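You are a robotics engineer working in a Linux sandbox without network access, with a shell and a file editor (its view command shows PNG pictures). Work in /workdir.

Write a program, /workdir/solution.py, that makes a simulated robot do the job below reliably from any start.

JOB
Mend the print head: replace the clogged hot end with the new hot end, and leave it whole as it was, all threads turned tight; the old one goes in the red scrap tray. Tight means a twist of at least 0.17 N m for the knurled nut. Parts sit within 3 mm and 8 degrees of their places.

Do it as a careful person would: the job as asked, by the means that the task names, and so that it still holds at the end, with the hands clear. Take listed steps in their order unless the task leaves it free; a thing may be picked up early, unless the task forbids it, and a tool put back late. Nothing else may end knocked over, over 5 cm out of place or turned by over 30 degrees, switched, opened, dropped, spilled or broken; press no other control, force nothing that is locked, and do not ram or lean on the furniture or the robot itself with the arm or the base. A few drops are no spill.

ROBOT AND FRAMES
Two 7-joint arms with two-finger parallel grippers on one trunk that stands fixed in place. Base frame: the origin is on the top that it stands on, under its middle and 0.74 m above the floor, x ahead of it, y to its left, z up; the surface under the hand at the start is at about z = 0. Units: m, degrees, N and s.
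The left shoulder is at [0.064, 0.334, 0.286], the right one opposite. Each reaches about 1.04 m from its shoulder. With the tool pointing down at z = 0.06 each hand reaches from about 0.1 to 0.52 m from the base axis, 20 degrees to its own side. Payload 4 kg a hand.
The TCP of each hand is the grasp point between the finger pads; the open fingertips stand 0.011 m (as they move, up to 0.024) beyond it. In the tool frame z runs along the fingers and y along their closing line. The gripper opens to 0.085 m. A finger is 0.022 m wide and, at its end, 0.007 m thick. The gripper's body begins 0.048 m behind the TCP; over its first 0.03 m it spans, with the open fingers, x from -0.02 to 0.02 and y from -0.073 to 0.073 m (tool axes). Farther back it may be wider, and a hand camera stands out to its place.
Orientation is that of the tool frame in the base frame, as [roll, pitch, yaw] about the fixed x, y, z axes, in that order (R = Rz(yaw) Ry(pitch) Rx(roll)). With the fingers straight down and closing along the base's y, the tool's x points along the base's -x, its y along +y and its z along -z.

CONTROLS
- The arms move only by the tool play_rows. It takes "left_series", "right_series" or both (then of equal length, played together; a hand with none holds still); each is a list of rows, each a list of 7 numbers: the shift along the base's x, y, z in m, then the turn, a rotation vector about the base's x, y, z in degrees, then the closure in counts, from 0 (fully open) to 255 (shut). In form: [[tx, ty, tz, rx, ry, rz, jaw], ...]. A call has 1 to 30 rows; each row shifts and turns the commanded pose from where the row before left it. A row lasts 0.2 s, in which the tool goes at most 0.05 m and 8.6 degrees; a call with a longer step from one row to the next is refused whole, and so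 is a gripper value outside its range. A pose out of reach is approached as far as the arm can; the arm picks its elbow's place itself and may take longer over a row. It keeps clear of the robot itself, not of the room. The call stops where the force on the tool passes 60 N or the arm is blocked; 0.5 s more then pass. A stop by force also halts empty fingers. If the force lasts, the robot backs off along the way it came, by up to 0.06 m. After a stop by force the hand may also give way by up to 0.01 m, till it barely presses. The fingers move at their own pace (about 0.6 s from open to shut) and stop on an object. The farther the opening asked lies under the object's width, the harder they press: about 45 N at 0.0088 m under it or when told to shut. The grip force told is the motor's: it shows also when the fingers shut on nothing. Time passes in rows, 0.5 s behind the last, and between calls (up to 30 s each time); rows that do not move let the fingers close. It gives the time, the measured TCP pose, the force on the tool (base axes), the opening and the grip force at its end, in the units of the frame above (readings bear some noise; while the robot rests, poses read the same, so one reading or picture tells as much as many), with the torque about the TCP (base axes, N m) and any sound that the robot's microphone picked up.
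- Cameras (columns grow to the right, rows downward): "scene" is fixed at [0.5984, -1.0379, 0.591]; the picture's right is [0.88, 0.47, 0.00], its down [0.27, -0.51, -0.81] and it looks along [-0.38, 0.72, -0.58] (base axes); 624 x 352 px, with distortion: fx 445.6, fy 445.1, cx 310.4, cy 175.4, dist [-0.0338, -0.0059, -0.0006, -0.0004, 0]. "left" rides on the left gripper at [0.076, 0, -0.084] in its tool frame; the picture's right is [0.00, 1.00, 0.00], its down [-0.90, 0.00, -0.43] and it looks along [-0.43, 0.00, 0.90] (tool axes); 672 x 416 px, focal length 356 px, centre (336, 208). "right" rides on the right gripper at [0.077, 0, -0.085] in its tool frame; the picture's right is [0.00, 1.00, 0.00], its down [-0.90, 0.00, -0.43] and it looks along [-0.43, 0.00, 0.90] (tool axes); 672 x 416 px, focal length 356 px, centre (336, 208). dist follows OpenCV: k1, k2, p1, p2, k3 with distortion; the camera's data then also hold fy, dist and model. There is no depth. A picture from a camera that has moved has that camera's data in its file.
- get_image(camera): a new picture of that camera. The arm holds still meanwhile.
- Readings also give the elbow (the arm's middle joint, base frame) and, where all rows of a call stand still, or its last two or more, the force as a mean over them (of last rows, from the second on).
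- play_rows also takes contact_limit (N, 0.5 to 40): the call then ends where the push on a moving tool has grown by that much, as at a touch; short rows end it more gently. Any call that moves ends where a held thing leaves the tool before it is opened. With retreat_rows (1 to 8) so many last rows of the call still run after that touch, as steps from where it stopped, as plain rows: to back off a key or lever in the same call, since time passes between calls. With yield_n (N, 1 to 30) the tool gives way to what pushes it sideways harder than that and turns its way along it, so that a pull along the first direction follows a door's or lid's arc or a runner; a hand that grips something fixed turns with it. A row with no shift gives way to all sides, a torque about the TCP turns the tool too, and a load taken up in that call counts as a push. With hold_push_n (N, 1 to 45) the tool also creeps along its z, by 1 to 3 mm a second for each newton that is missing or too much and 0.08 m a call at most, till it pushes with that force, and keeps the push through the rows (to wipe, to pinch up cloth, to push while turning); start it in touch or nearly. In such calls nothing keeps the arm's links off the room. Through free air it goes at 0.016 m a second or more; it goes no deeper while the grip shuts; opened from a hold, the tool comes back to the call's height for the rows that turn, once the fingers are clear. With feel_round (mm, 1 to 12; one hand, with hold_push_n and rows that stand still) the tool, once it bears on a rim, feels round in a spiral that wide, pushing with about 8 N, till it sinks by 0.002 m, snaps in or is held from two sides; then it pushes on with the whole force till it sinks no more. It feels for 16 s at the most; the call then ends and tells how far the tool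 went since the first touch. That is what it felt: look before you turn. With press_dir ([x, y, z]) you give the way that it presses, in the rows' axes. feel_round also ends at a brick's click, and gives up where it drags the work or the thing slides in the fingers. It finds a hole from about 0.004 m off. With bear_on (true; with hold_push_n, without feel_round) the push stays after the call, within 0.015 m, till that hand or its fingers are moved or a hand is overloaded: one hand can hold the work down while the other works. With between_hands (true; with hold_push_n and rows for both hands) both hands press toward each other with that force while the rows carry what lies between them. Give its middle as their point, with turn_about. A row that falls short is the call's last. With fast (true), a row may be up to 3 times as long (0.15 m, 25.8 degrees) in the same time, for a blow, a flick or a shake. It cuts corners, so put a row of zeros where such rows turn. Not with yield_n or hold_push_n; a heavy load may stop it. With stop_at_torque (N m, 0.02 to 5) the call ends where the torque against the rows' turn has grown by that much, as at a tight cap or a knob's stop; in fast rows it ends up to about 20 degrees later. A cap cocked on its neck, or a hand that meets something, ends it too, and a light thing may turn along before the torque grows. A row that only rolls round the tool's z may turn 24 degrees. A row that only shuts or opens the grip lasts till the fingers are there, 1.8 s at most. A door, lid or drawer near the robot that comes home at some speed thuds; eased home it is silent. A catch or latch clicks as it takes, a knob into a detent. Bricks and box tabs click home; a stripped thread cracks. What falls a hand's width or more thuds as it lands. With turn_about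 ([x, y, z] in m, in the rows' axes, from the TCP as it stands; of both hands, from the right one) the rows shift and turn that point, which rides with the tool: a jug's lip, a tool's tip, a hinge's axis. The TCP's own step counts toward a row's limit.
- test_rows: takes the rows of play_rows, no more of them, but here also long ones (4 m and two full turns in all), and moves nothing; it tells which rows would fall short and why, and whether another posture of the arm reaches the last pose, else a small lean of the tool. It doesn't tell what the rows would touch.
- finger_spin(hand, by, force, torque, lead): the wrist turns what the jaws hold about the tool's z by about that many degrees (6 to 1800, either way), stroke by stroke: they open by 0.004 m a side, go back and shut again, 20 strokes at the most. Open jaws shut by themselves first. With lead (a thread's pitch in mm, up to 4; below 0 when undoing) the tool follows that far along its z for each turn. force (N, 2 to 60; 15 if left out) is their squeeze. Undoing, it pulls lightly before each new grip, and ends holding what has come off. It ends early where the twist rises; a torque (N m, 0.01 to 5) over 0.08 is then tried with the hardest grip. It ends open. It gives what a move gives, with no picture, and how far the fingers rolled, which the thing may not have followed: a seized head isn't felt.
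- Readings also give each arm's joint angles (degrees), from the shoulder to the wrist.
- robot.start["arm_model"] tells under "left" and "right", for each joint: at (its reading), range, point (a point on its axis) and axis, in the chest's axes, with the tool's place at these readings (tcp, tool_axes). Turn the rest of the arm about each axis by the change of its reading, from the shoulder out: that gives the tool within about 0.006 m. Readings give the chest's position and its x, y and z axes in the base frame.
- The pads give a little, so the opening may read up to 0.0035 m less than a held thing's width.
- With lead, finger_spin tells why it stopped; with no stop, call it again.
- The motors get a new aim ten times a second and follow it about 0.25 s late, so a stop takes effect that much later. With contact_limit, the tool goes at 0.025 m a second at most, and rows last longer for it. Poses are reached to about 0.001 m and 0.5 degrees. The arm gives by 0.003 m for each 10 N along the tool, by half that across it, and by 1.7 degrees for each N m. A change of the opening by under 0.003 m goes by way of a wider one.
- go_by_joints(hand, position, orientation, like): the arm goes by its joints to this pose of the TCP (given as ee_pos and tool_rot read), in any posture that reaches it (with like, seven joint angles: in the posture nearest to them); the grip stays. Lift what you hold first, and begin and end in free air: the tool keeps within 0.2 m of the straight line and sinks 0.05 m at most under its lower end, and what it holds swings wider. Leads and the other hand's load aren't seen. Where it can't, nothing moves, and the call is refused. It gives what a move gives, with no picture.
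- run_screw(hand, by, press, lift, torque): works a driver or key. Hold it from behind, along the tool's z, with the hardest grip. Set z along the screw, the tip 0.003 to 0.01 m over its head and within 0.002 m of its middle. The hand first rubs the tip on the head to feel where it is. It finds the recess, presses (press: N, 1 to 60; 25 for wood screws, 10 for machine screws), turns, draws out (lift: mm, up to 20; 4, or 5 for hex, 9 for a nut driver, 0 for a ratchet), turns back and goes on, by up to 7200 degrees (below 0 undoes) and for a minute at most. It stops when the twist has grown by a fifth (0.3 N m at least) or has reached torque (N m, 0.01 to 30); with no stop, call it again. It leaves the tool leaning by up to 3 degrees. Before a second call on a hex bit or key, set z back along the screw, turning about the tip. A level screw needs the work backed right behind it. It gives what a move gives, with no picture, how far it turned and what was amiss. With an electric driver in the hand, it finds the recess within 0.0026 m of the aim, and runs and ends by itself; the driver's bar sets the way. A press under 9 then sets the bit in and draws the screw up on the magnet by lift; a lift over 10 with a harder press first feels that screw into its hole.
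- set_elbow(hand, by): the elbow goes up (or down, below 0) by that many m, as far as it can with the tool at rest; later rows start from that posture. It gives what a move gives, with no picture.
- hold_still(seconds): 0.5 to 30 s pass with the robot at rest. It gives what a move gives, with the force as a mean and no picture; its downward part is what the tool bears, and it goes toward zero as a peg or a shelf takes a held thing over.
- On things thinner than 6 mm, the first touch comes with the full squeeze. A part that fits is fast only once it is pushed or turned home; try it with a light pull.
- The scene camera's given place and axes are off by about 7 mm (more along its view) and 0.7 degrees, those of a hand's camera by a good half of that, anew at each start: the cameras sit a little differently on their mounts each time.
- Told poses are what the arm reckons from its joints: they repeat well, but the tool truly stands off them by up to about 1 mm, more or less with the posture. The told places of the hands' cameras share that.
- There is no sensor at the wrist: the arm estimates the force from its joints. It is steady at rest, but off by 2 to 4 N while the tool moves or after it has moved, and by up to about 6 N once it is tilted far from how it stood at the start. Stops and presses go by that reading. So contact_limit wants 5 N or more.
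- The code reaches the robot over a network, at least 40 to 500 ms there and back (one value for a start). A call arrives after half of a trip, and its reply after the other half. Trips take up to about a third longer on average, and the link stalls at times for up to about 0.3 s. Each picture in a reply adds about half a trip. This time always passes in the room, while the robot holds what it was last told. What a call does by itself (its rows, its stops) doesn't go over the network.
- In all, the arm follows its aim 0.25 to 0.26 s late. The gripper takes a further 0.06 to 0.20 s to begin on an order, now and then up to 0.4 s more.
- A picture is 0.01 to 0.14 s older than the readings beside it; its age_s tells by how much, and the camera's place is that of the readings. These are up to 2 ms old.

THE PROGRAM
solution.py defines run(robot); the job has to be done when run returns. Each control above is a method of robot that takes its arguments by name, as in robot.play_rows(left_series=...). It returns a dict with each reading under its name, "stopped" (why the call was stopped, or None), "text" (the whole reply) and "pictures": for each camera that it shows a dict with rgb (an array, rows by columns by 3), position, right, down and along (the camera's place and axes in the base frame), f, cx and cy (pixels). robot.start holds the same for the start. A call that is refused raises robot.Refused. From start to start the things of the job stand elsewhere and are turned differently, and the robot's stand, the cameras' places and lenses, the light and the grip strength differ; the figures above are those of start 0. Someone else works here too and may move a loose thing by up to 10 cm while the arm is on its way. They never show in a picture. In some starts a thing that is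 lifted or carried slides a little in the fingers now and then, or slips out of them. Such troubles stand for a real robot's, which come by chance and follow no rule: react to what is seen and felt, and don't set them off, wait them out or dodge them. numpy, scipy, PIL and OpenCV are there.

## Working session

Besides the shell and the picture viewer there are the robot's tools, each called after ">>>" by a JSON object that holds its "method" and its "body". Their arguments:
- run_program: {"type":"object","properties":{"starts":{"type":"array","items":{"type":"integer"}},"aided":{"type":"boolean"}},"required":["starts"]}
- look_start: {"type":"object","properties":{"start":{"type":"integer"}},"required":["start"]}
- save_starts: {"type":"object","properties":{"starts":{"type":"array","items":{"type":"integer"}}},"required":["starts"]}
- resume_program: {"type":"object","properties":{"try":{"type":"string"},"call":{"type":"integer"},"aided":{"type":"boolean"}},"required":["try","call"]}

Start 0 reads:
time: 0.0
left_ee_pos: [0.5355, -0.0925, 0.2948]
left_tool_rot: [-179.9, 0.1, 179.9]
left_force: [0.0, 0.0, 0.0]
left_wrist_torque: [0.0, 0.0, 0.0]
left_grip_width: 0.0851
left_grip_force: 0.0
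left_joint angles: [41.5, 50.7, -0.1, 29.8, 0.1, 99.4, 138.6]
left_elbow: [0.3069, 0.118, 0.5519]
right_ee_pos: [0.3745, -0.5034, 0.3839]
right_tool_rot: [180.0, 0.0, -179.9]
right_force: [0.0, 0.0, 0.0]
right_wrist_torque: [0.0, 0.0, 0.0]
right_grip_width: 0.0851
right_grip_force: 0.1
right_joint angles: [1.1, 6.1, 34.6, 86.8, -3.4, 88.2, -146.5]
right_elbow: [0.109, -0.3359, 0.704]
chest position: [0.0001, -0.0002, 0.2856]
chest axes: [[1.0, 0.0002, 0.0], [-0.0002, 1.0, 0.0], [0.0, 0.0, 1.0]]
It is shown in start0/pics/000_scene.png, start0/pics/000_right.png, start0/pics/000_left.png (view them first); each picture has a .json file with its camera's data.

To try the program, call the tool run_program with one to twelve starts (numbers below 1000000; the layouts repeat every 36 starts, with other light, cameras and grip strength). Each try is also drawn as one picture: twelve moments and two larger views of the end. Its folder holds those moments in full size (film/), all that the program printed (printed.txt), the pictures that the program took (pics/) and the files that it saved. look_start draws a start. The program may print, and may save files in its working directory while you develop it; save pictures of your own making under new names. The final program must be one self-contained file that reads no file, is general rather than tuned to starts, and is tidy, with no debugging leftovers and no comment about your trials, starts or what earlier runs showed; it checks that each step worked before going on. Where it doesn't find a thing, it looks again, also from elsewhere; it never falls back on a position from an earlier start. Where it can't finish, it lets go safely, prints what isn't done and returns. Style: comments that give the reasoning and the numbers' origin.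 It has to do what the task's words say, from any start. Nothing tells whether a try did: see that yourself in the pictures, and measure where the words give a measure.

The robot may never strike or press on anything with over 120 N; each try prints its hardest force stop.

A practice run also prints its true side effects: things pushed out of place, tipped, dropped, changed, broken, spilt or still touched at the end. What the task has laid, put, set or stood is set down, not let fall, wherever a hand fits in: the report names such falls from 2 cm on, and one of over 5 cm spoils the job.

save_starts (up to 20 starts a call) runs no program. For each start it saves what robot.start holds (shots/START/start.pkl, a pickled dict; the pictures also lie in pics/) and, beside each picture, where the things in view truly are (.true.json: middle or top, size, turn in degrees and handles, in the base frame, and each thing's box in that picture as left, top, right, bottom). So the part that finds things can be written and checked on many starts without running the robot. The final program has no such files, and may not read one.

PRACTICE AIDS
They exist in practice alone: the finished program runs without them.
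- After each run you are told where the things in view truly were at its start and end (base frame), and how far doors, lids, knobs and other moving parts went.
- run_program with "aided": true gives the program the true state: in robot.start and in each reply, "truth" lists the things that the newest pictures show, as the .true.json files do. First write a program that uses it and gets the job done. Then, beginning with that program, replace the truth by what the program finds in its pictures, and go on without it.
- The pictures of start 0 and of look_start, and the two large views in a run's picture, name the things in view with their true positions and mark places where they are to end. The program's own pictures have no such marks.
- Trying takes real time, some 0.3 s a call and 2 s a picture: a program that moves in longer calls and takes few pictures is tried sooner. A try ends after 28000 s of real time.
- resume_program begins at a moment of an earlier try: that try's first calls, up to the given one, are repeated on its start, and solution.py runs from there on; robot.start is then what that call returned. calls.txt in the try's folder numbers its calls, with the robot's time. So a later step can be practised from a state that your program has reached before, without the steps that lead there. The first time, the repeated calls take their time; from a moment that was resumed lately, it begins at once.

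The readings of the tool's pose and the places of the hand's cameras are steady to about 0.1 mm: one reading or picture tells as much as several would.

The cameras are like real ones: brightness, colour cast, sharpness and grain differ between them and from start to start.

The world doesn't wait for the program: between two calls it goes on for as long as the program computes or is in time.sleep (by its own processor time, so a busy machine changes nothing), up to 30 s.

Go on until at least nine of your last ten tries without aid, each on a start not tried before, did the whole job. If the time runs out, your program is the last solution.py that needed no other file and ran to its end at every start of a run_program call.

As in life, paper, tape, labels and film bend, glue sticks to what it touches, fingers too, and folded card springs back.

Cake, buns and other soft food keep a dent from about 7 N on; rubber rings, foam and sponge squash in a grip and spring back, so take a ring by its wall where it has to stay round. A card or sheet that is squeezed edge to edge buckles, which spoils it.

```bash
cd /workdir; ls -laR . | head -50; cat start0/pics/*.json
```

```text
.:
total 16
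drwxr-xr-x  4 agent agent 4096 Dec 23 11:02 .
drwxr-xr-x 22 root  root  4096 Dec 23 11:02 ..
drwxr-xr-x  2 agent agent 4096 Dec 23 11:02 pics
drwxr-xr-x  3 agent agent 4096 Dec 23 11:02 start0

./pics:
total 8
drwxr-xr-x 2 agent agent 4096 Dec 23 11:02 .
drwxr-xr-x 4 agent agent 4096 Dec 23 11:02 ..

./start0:
total 12
drwxr-xr-x 3 agent agent 4096 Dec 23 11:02 .
drwxr-xr-x 4 agent agent 4096 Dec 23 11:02 ..
drwxr-xr-x 2 agent agent 4096 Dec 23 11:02 pics

./start0/pics:
total 1096
drwxr-xr-x 2 agent agent   4096 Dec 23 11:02 .
drwxr-xr-x 3 agent agent   4096 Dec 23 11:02 ..
-rw-r--r-- 1 agent agent    198 Jan  1  1970 000_left.json
-rw-r--r-- 1 agent agent 318311 Jan  1  1970 000_left.png
-rw-r--r-- 1 agent agent    198 Jan  1  1970 000_right.json
-rw-r--r-- 1 agent agent 434069 Jan  1  1970 000_right.png
-rw-r--r-- 1 agent agent    278 Jan  1  1970 000_scene.json
-rw-r--r-- 1 agent agent 345654 Jan  1  1970 000_scene.png
{"position": [0.4601, -0.0922, 0.3775], "right": [0.0027, 1.0, -0.0013], "down": [0.9018, -0.0019, 0.4321], "along": [0.4321, -0.0024, -0.9018], "f": 356.4, "cx": 336.0, "cy": 208.0, "age_s": 0.036}{"position": [0.2972, -0.5044, 0.4695], "right": [-0.0004, 1.0, -0.0012], "down": [0.9027, 0.0009, 0.4302], "along": [0.4302, -0.0009, -0.9027], "f": 356.4, "cx": 336.0, "cy": 208.0, "age_s": 0.021}{"position": [0.5984, -1.0379, 0.591], "right": [0.8813, 0.4725, 0.0], "down": [0.2748, -0.5126, -0.8134], "along": [-0.3843, 0.7169, -0.5817], "f": 445.6, "cx": 310.4, "cy": 175.4, "fy": 445.1, "dist": [-0.0338, -0.0059, -0.0006, -0.0004, 0], "model": "radial", "age_s": 0.032}
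```

View /workdir/start0/pics/000_scene.png

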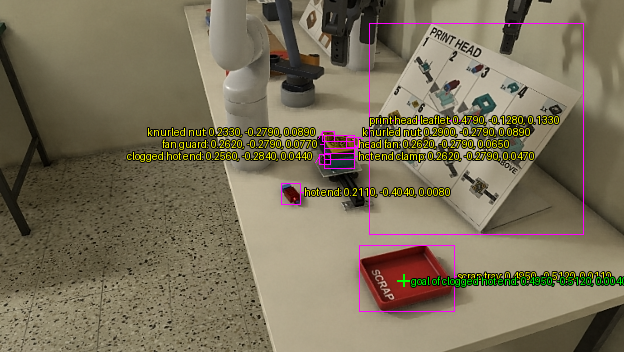

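View /workdir/start0/pics/000_right.png

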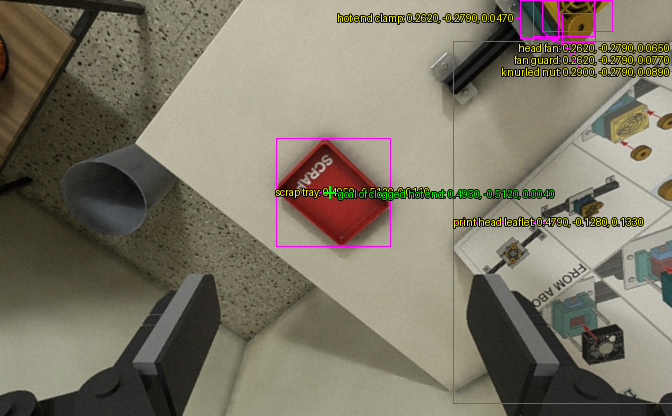

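View /workdir/start0/pics/000_left.png

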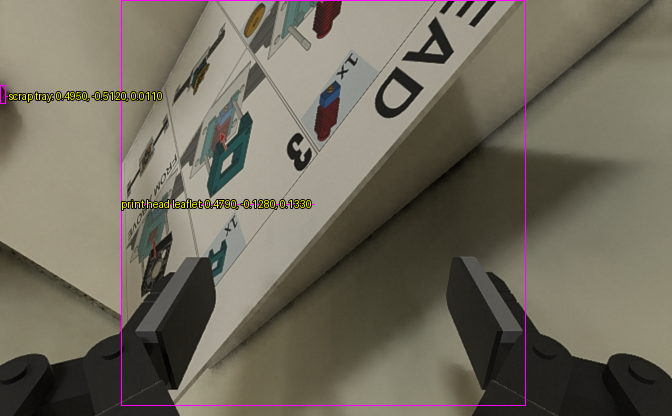

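>>> {"method": "save_starts", "body": {"starts": [0,1,2,3,4,5,6,7,8,9,10,11,12,13,14,15,16,17,18,19]}}

```text
shots/0: start.pkl, pics/000_scene.true.json, pics/000_right.true.json, pics/000_left.true.json
shots/1: start.pkl, pics/000_scene.true.json, pics/000_right.true.json, pics/000_left.true.json
shots/2: start.pkl, pics/000_scene.true.json, pics/000_right.true.json, pics/000_left.true.json
shots/3: start.pkl, pics/000_scene.true.json, pics/000_right.true.json, pics/000_left.true.json
shots/4: start.pkl, pics/000_scene.true.json, pics/000_right.true.json, pics/000_left.true.json
shots/5: start.pkl, pics/000_scene.true.json, pics/000_right.true.json, pics/000_left.true.json
shots/6: start.pkl, pics/000_scene.true.json, pics/000_right.true.json, pics/000_left.true.json
shots/7: start.pkl, pics/000_scene.true.json, pics/000_right.true.json, pics/000_left.true.json
shots/8: start.pkl, pics/000_scene.true.json, pics/000_right.true.json, pics/000_left.true.json
shots/9: start.pkl, pics/000_scene.true.json, pics/000_right.true.json, pics/000_left.true.json
shots/10: start.pkl, pics/000_scene.true.json, pics/000_right.true.json, pics/000_left.true.json
shots/11: start.pkl, pics/000_scene.true.json, pics/000_right.true.json, pics/000_left.true.json
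shots/12: start.pkl, pics/000_scene.true.json, pics/000_right.true.json, pics/000_left.true.json
shots/13: start.pkl, pics/000_scene.true.json, pics/000_right.true.json, pics/000_left.true.json
shots/14: start.pkl, pics/000_scene.true.json, pics/000_right.true.json, pics/000_left.true.json
shots/15: start.pkl, pics/000_scene.true.json, pics/000_right.true.json, pics/000_left.true.json
shots/16: start.pkl, pics/000_scene.true.json, pics/000_right.true.json, pics/000_left.true.json
shots/17: start.pkl, pics/000_scene.true.json, pics/000_right.true.json, pics/000_left.true.json
shots/18: start.pkl, pics/000_scene.true.json, pics/000_right.true.json, pics/000_left.true.json
shots/19: start.pkl, pics/000_scene.true.json, pics/000_right.true.json, pics/000_left.true.json
```

>>> {"method": "save_starts", "body": {"starts": [20,21,22,23,24,25,26,27,28,29,30,31,32,33,34,35]}}

```text
shots/20: start.pkl, pics/000_scene.true.json, pics/000_right.true.json, pics/000_left.true.json
shots/21: start.pkl, pics/000_scene.true.json, pics/000_right.true.json, pics/000_left.true.json
shots/22: start.pkl, pics/000_scene.true.json, pics/000_right.true.json, pics/000_left.true.json
shots/23: start.pkl, pics/000_scene.true.json, pics/000_right.true.json, pics/000_left.true.json
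shots/24: start.pkl, pics/000_scene.true.json, pics/000_right.true.json, pics/000_left.true.json
shots/25: start.pkl, pics/000_scene.true.json, pics/000_right.true.json, pics/000_left.true.json
shots/26: start.pkl, pics/000_scene.true.json, pics/000_right.true.json, pics/000_left.true.json
shots/27: start.pkl, pics/000_scene.true.json, pics/000_right.true.json, pics/000_left.true.json
shots/28: start.pkl, pics/000_scene.true.json, pics/000_right.true.json, pics/000_left.true.json
shots/29: start.pkl, pics/000_scene.true.json, pics/000_right.true.json, pics/000_left.true.json
shots/30: start.pkl, pics/000_scene.true.json, pics/000_right.true.json, pics/000_left.true.json
shots/31: start.pkl, pics/000_scene.true.json, pics/000_right.true.json, pics/000_left.true.json
shots/32: start.pkl, pics/000_scene.true.json, pics/000_right.true.json, pics/000_left.true.json
shots/33: start.pkl, pics/000_scene.true.json, pics/000_right.true.json, pics/000_left.true.json
shots/34: start.pkl, pics/000_scene.true.json, pics/000_right.true.json, pics/000_left.true.json
shots/35: start.pkl, pics/000_scene.true.json, pics/000_right.true.json, pics/000_left.true.json
```

```bash
cd /workdir; nproc; free -g; python -V; python -c "import cv2,scipy,numpy;print(cv2.__version__,scipy.__version__,numpy.__version__)"; pip list 2>/dev/null; ls shots/0 shots/0/pics; cat shots/0/pics/000_scene.true.json; python -c "
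import pickle
s=pickle.load(open('shots/0/start.pkl','rb'))
for k,v in s.items():
    if k!='pictures': print(k,v)
for k,v in s['pictures'].items(): print(k,{a:b for a,b in v.items() if a!='rgb'})
"
```

```text
2
               total        used        free      shared  buff/cache   available
Mem:               3           0           3           0           0           3
Swap:              0           0           0
Python 3.13.15
4.12.0 1.16.1 2.3.5
shots/0:
pics
start.pkl

shots/0/pics:
000_left.json
000_left.png
000_left.true.json
000_right.json
000_right.png
000_right.true.json
000_scene.json
000_scene.png
000_scene.true.json
{"time_s": 0.0, "things": [{"name": "hot end", "centre": [0.211, -0.404, 0.008], "size": [0.022, 0.068, 0.016], "yaw": -124.0, "tilt": 0, "foot_top_z": [0.0, 0.016], "box": [281, 183, 300, 204]}, {"name": "hot end clamp", "centre": [0.262, -0.279, 0.047], "size": [0.052, 0.052, 0.022], "yaw": -45.0, "tilt": 0, "foot_top_z": [0.036, 0.058], "box": [324, 148, 354, 168]}, {"name": "head fan", "centre": [0.262, -0.279, 0.065], "size": [0.05, 0.05, 0.015], "yaw": -45.0, "tilt": 0, "foot_top_z": [0.058, 0.073], "box": [324, 141, 354, 159]}, {"name": "fan guard", "centre": [0.262, -0.279, 0.077], "size": [0.05, 0.05, 0.009], "yaw": -45.0, "tilt": 0, "foot_top_z": [0.073, 0.082], "box": [324, 135, 354, 153]}, {"name": "knurled nut", "centre": [0.29, -0.279, 0.089], "size": [0.024, 0.024, 0.014], "yaw": -45.0, "tilt": 0, "foot_top_z": [0.082, 0.096], "box": [346, 137, 358, 147]}, {"name": "knurled nut", "centre": [0.233, -0.279, 0.089], "size": [0.024, 0.024, 0.014], "yaw": -45.0, "tilt": 0, "foot_top_z": [0.082, 0.096], "box": [322, 131, 334, 141]}, {"name": "clogged hot end", "centre": [0.256, -0.284, 0.044], "size": [0.022, 0.076, 0.016], "yaw": -45.0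, "tilt": 0, "foot_top_z": [0.036, 0.052], "box": [319, 154, 330, 164]}, {"name": "red scrap tray", "top": [0.495, -0.512, 0.004], "size": [0.092, 0.122], "yaw": -45.0}, {"name": "print head leaflet", "centre": [0.479, -0.128, 0.133], "size": [0.42, 0.193, 0.265], "yaw": -38.0, "tilt": 0, "foot_top_z": [0.0, 0.265], "box": [369, 23, 583, 234]}, {"name": "scrap tray", "centre": [0.495, -0.512, 0.011], "size": [0.1, 0.13, 0.022], "yaw": -45.0, "tilt": 0, "foot_top_z": [0.0, 0.022], "box": [359, 245, 454, 311]}]}stopped None
text time: 0.0
left_ee_pos: [0.5355, -0.0925, 0.2948]
left_tool_rot: [-179.9, 0.1, 179.9]
left_force: [0.0, 0.0, 0.0]
left_wrist_torque: [0.0, 0.0, 0.0]
left_grip_width: 0.0851
left_grip_force: 0.0
left_joint angles: [41.5, 50.7, -0.1, 29.8, 0.1, 99.4, 138.6]
left_elbow: [0.3069, 0.118, 0.5519]
right_ee_pos: [0.3745, -0.5034, 0.3839]
right_tool_rot: [180.0, 0.0, -179.9]
right_force: [0.0, 0.0, 0.0]
right_wrist_torque: [0.0, 0.0, 0.0]
right_grip_width: 0.0851
right_grip_force: 0.1
right_joint angles: [1.1, 6.1, 34.6, 86.8, -3.4, 88.2, -146.5]
right_elbow: [0.109, -0.3359, 0.704]
chest position: [0.0001, -0.0002, 0.2856]
chest axes: [[1.0, 0.0002, 0.0], [-0.0002, 1.0, 0.0], [0.0, 0.0, 1.0]]
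time 0.0
left_ee_pos [0.5355, -0.0925, 0.2948]
left_tool_rot [-179.9, 0.1, 179.9]
left_force [0.0, 0.0, 0.0]
left_wrist_torque [0.0, 0.0, 0.0]
left_grip_width 0.0851
left_grip_force 0.0
left_joint angles [41.5, 50.7, -0.1, 29.8, 0.1, 99.4, 138.6]
left_elbow [0.3069, 0.118, 0.5519]
right_ee_pos [0.3745, -0.5034, 0.3839]
right_tool_rot [180.0, 0.0, -179.9]
right_force [0.0, 0.0, 0.0]
right_wrist_torque [0.0, 0.0, 0.0]
right_grip_width 0.0851
right_grip_force 0.1
right_joint angles [1.1, 6.1, 34.6, 86.8, -3.4, 88.2, -146.5]
right_elbow [0.109, -0.3359, 0.704]
chest position [0.0001, -0.0002, 0.2856]
chest axes [[1.0, 0.0002, 0.0], [-0.0002, 1.0, 0.0], [0.0, 0.0, 1.0]]
arm_model {'left': {'at': [41.51, 50.72, -0.08, 29.76, 0.09, 99.41, 138.58], 'range': [[-175.0, 175.0], [-126.0, 126.0], [-175.0, 175.0], [2.0, 145.0], [-175.0, 175.0], [-117.0, 117.0], [-175.0, 175.0]], 'point': [[0.06, 0.33, -0.1283], [0.0636, 0.334, 0.0], [0.1897, 0.2309, 0.1332], [0.3075, 0.1182, 0.2664], [0.4571, -0.0229, 0.3009], [0.5351, -0.0924, 0.3184], [0.5353, -0.0927, 0.1509]], 'axis': [[0.0, 0.0, -1.0], [0.6627, 0.7489, 0.0], [0.5797, -0.513, 0.6331], [0.6634, 0.7483, -0.0011], [0.7381, -0.6541, 0.1654], [0.6632, 0.7484, 0.0005], [0.0018, -0.0009, -1.0]], 'slides': [False, False, False, False, False, False, False], 'tcp': [0.5356, -0.0928, 0.0089], 'tool_axes': [[-1.0, 0.0021, -0.0018], [0.0021, 1.0, -0.0009], [0.0018, -0.0009, -1.0]]}, 'right': {'at': [1.12, 6.14, 34.61, 86.79, -3.43, 88.15, -146.47], 'range': [[-175.0, 175.0], [-126.0, 126.0], [-175.0, 175.0], [2.0, 145.0], [-175.0, 175.0], [-117.0, 117.0], [-175.0, 175.0]], 'point': [[0.06, -0.33, -0.1283], [0.0601, -0.3354, 0.0], [0.0827, -0.3413, 0.2092], [0.1088, -0.3356, 0.418], [0.2861, -0.4451, 0.4109], [0.3745, -0.5033, 0.4075], [0.3745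, -0.5033, 0.24]], 'axis': [[0.0, 0.0, 1.0], [-0.0195, 0.9998, 0.0], [-0.107, -0.0021, -0.9943], [0.5486, 0.8338, -0.0608], [-0.8339, 0.551, 0.0322], [0.5513, 0.8343, -0.001], [0.0006, 0.0008, 1.0]], 'slides': [False, False, False, False, False, False, False], 'tcp': [0.3744, -0.5034, 0.098], 'tool_axes': [[-1.0, -0.0012, 0.0006], [-0.0012, 1.0, -0.0008], [-0.0006, -0.0008, -1.0]]}}
scene {'position': array([ 0.5984, -1.0379,  0.591 ]), 'right': array([0.8813, 0.4725, 0.    ]), 'down': array([ 0.2748, -0.5126, -0.8134]), 'along': array([-0.3843,  0.7169, -0.5817]), 'f': 445.6, 'cx': 310.4, 'cy': 175.4, 'fy': 445.1, 'dist': array([-0.0338, -0.0059, -0.0006, -0.0004,  0.    ]), 'model': 'radial', 'age_s': 0.032}
right {'position': array([ 0.2972, -0.5044,  0.4695]), 'right': array([-4.0e-04,  1.0e+00, -1.2e-03]), 'down': array([9.027e-01, 9.000e-04, 4.302e-01]), 'along': array([ 4.302e-01, -9.000e-04, -9.027e-01]), 'f': 356.4, 'cx': 336.0, 'cy': 208.0, 'age_s': 0.021}
left {'position': array([ 0.4601, -0.0922,  0.3775]), 'right': array([ 0.0027,  1.    , -0.0013]), 'down': array([ 0.9018, -0.0019,  0.4321]), 'along': array([ 0.4321, -0.0024, -0.9018]), 'f': 356.4, 'cx': 336.0, 'cy': 208.0, 'age_s': 0.036}
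```

```bash
cd /workdir; mkdir -p v; python -c "
from PIL import Image
for b in range(3):
    M=Image.new('RGB',(624*3,352*4))
    for i in range(12):
        im=Image.open(f'shots/{b*12+i}/pics/000_scene.png'); M.paste(im,(624*(i%3),352*(i//3)))
    M.save(f'v/scenes{b}.png')
"
```

```text
(no output)
```

View /workdir/v/scenes0.png

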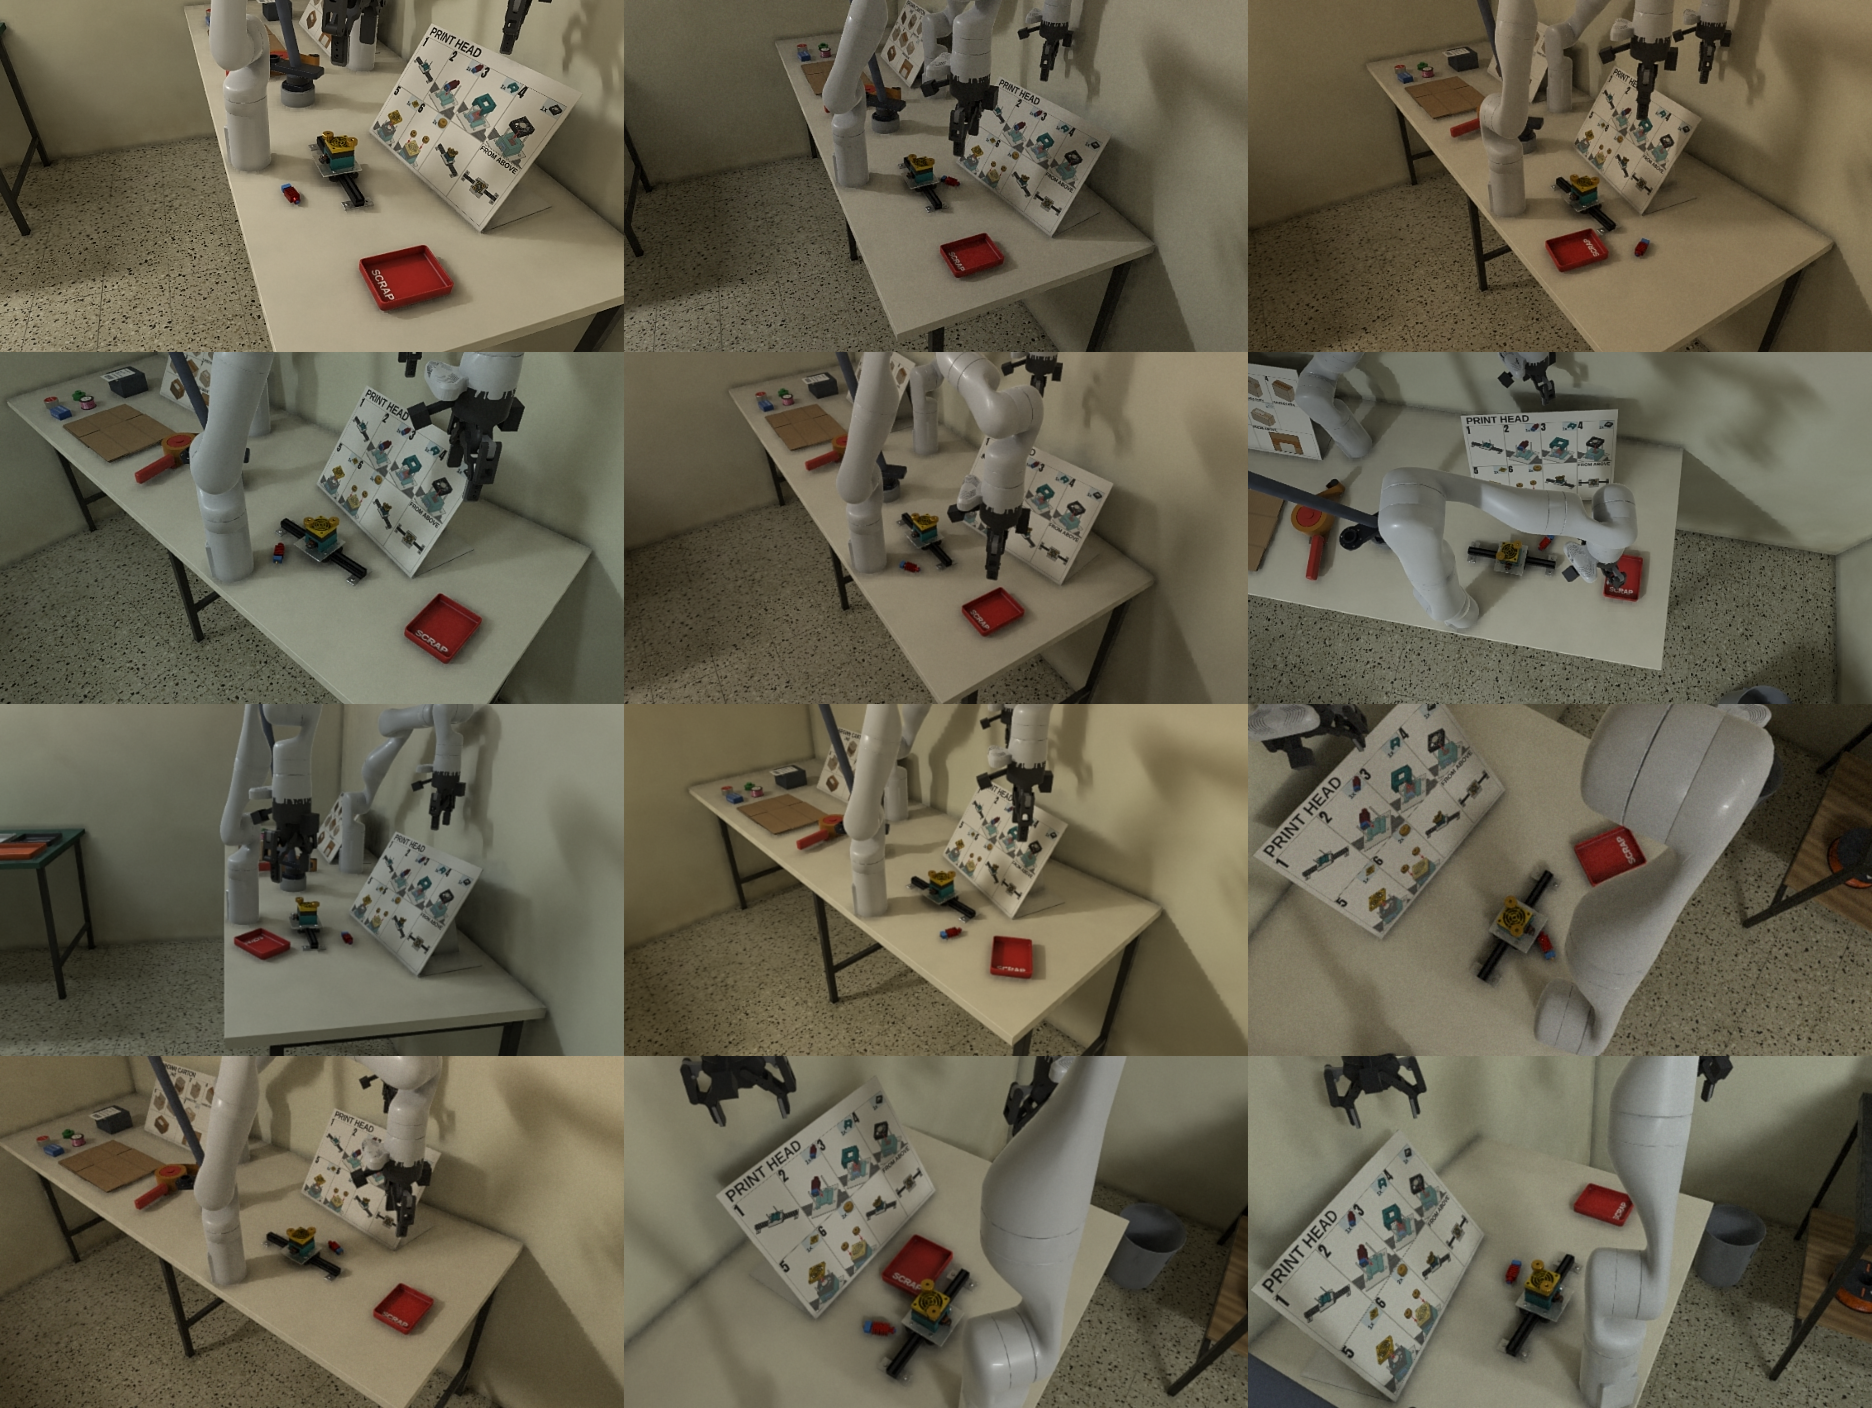

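```bash
cd /workdir; cat > tab.py <<'E'
import json,pickle,numpy as np
for i in range(36):
    th={}
    for c in ['scene','left','right']:
        for t in json.load(open(f'shots/{i}/pics/000_{c}.true.json'))['things']:
            th.setdefault(t['name'],[])
            if t.get('centre',t.get('top')) not in [q.get('centre',q.get('top')) for q in th[t['name']]]: th[t['name']].append(t)
    s=pickle.load(open(f'shots/{i}/start.pkl','rb'))
    f=lambda n:' '.join('(%.3f,%.3f,%.3f|%d)'%(*t['centre'],t['yaw']) for t in th.get(n,[]))
    print(i,'fan',f('head fan'),'new',f('hot end'),'tray',f('scrap tray'),'leaf',f('print head leaflet'),'nn',len(th['knurled nut']), set(th)-{'hot end','hot end clamp','head fan','fan guard','knurled nut','clogged hot end','red scrap tray','print head leaflet','scrap tray'})
    if i<6: print('   ',s['left_ee_pos'],s['right_ee_pos'],s['pictures']['scene']['position'],s['chest position'])
E
python tab.py
```

```text
0 fan (0.262,-0.279,0.065|-45) new (0.211,-0.404,0.008|-124) tray (0.495,-0.512,0.011|-45) leaf (0.479,-0.128,0.133|-38) nn 2 set()
    [0.5355, -0.0925, 0.2948] [0.3745, -0.5034, 0.3839] [ 0.5984 -1.0379  0.591 ] [0.0001, -0.0002, 0.2856]
1 fan (0.262,-0.279,0.065|-45) new (0.336,-0.237,0.008|-99) tray (0.495,-0.512,0.011|-45) leaf (0.544,-0.167,0.133|-34) nn 2 set()
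    [0.5432, -0.0195, 0.3082] [0.4695, -0.526, 0.3342] [ 0.7126 -1.3017  0.8086] [-0.0001, 0.0, 0.2859]
2 fan (0.262,-0.279,0.065|-45) new (0.433,-0.424,0.008|162) tray (0.277,-0.469,0.011|125) leaf (0.369,-0.065,0.133|-52) nn 2 set()
    [0.5427, -0.0285, 0.3207] [0.3989, -0.417, 0.3858] [ 0.4126 -1.3029  0.7896] [0.0, -0.0, 0.286]
3 fan (0.262,-0.279,0.065|-45) new (0.163,-0.293,0.008|-6) tray (0.495,-0.512,0.011|-45) leaf (0.442,-0.144,0.133|-61) nn 2 set()
    [0.4562, -0.0611, 0.3648] [0.4661, -0.4845, 0.3464] [ 0.2316 -1.0277  0.719 ] [-0.0, -0.0001, 0.2859]
4 fan (0.191,-0.208,0.065|-45) new (0.175,-0.330,0.008|-102) tray (0.424,-0.441,0.011|-45) leaf (0.472,-0.109,0.133|-35) nn 2 set()
    [0.4567, -0.0547, 0.3861] [0.4227, -0.5444, 0.2878] [ 0.4669 -1.2193  0.9164] [0.0001, 0.0, 0.2858]
5 fan (0.262,-0.279,0.065|-45) new (0.373,-0.294,0.008|106) tray (0.495,-0.512,0.011|-45) leaf (0.494,-0.103,0.133|-32) nn 2 set()
    [0.5434, -0.0117, 0.3015] [0.3948, -0.4876, 0.3083] [ 0.1657 -0.6474  1.3331] [-0.0002, 0.0, 0.2859]
6 fan (0.262,-0.279,0.065|-45) new (0.391,-0.263,0.008|-132) tray (0.228,-0.441,0.011|-100) leaf (0.520,-0.137,0.133|-36) nn 2 set()
7 fan (0.262,-0.279,0.065|-45) new (0.291,-0.446,0.008|-62) tray (0.444,-0.539,0.011|-7) leaf (0.444,-0.141,0.133|-61) nn 2 set()
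8 fan (0.262,-0.279,0.065|-45) new (0.206,-0.328,0.008|-80) tray (0.362,-0.506,0.011|11) leaf (0.509,-0.098,0.133|-49) nn 2 set()
9 fan (0.262,-0.279,0.065|-45) new (0.360,-0.257,0.008|28) tray (0.495,-0.512,0.011|-45) leaf (0.483,-0.058,0.133|-55) nn 2 set()
10 fan (0.262,-0.279,0.065|-45) new (0.267,-0.178,0.008|160) tray (0.392,-0.277,0.011|-134) leaf (0.529,-0.143,0.133|-46) nn 2 set()
11 fan (0.262,-0.279,0.065|-45) new (0.361,-0.243,0.008|57) tray (0.495,-0.512,0.011|-45) leaf (0.372,-0.013,0.133|-34) nn 2 set()
12 fan (0.188,-0.082,0.065|-90) new (0.258,-0.053,0.008|-19) tray  leaf (0.482,-0.010,0.133|-83) nn 2 set()
13 fan (0.262,-0.279,0.065|-45) new (0.337,-0.516,0.008|12) tray (0.453,-0.375,0.011|-99) leaf (0.532,-0.133,0.133|-40) nn 2 set()
14 fan (0.262,-0.279,0.065|-45) new (0.437,-0.451,0.008|-172) tray (0.301,-0.519,0.011|77) leaf (0.338,-0.081,0.133|-44) nn 2 set()
15 fan (0.262,-0.279,0.065|-45) new (0.339,-0.262,0.008|-39) tray (0.269,-0.442,0.011|-46) leaf (0.476,-0.108,0.133|-43) nn 2 set()
16 fan (0.262,-0.279,0.065|-45) new (0.172,-0.300,0.008|-71) tray (0.414,-0.313,0.011|38) leaf (0.493,-0.084,0.133|-40) nn 2 set()
17 fan (0.262,-0.279,0.065|-45) new (0.234,-0.439,0.008|-69) tray (0.417,-0.551,0.011|134) leaf (0.489,-0.150,0.133|-43) nn 2 set()
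18 fan (0.262,-0.279,0.065|-45) new (0.223,-0.392,0.008|-12) tray (0.495,-0.512,0.011|-45) leaf (0.486,-0.115,0.133|-54) nn 2 set()
19 fan (0.262,-0.279,0.065|-45) new (0.439,-0.352,0.008|-100) tray (0.495,-0.512,0.011|-45) leaf (0.519,-0.131,0.133|-37) nn 2 set()
20 fan (0.262,-0.279,0.065|-45) new (0.235,-0.410,0.008|-70) tray (0.472,-0.424,0.011|-100) leaf (0.521,-0.169,0.133|-51) nn 2 set()
21 fan (0.262,-0.279,0.065|-45) new (0.303,-0.454,0.008|-18) tray (0.426,-0.547,0.011|-35) leaf (0.390,-0.095,0.133|-26) nn 2 set()
22 fan (0.262,-0.279,0.065|-45) new (0.268,-0.169,0.008|-171) tray (0.495,-0.512,0.011|-45) leaf (0.415,-0.050,0.133|-51) nn 2 set()
23 fan (0.262,-0.279,0.065|-45) new (0.281,-0.185,0.008|171) tray (0.450,-0.461,0.011|26) leaf (0.342,-0.030,0.133|-44) nn 2 set()
24 fan (0.262,-0.279,0.065|-45) new (0.359,-0.247,0.008|57) tray (0.495,-0.512,0.011|-45) leaf (0.525,-0.158,0.133|-53) nn 2 set()
25 fan (0.262,-0.279,0.065|-45) new (0.444,-0.388,0.008|115) tray (0.407,-0.556,0.011|42) leaf (0.443,-0.066,0.133|-62) nn 2 set()
26 fan (0.262,-0.279,0.065|-45) new (0.238,-0.460,0.008|-26) tray (0.476,-0.483,0.011|149) leaf (0.382,-0.090,0.133|-51) nn 2 set()
27 fan (0.262,-0.279,0.065|-45) new (0.245,-0.445,0.008|127) tray (0.455,-0.530,0.011|156) leaf (0.408,-0.137,0.133|-56) nn 2 set()
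28 fan (0.191,-0.208,0.065|-45) new (0.060,-0.215,0.008|-119) tray (0.303,-0.428,0.011|151) leaf (0.355,-0.079,0.133|-30) nn 2 set()
29 fan (0.262,-0.279,0.065|-45) new (0.377,-0.253,0.008|58) tray (0.347,-0.545,0.011|-67) leaf (0.523,-0.141,0.133|-33) nn 2 set()
30 fan (0.262,-0.279,0.065|-45) new (0.446,-0.450,0.008|165) tray (0.238,-0.424,0.011|-150) leaf (0.361,-0.079,0.133|-37) nn 2 set()
31 fan (0.226,-0.243,0.065|-45) new (0.368,-0.355,0.008|-71) tray (0.414,-0.468,0.011|110) leaf (0.459,-0.094,0.133|-36) nn 2 set()
32 fan (0.262,-0.279,0.065|-45) new (0.167,-0.419,0.008|-28) tray (0.386,-0.539,0.011|57) leaf (0.487,-0.149,0.133|-46) nn 2 set()
33 fan (0.262,-0.279,0.065|-45) new (0.299,-0.389,0.008|-113) tray (0.495,-0.512,0.011|-45) leaf (0.401,-0.160,0.133|-46) nn 2 set()
34 fan (0.262,-0.279,0.065|-45) new (0.372,-0.419,0.008|-53) tray (0.495,-0.512,0.011|-45) leaf (0.361,-0.112,0.133|-46) nn 2 set()
35 fan (0.262,-0.279,0.065|-45) new (0.341,-0.491,0.008|-77) tray (0.448,-0.404,0.011|146) leaf (0.488,-0.147,0.133|-51) nn 2 set()
```

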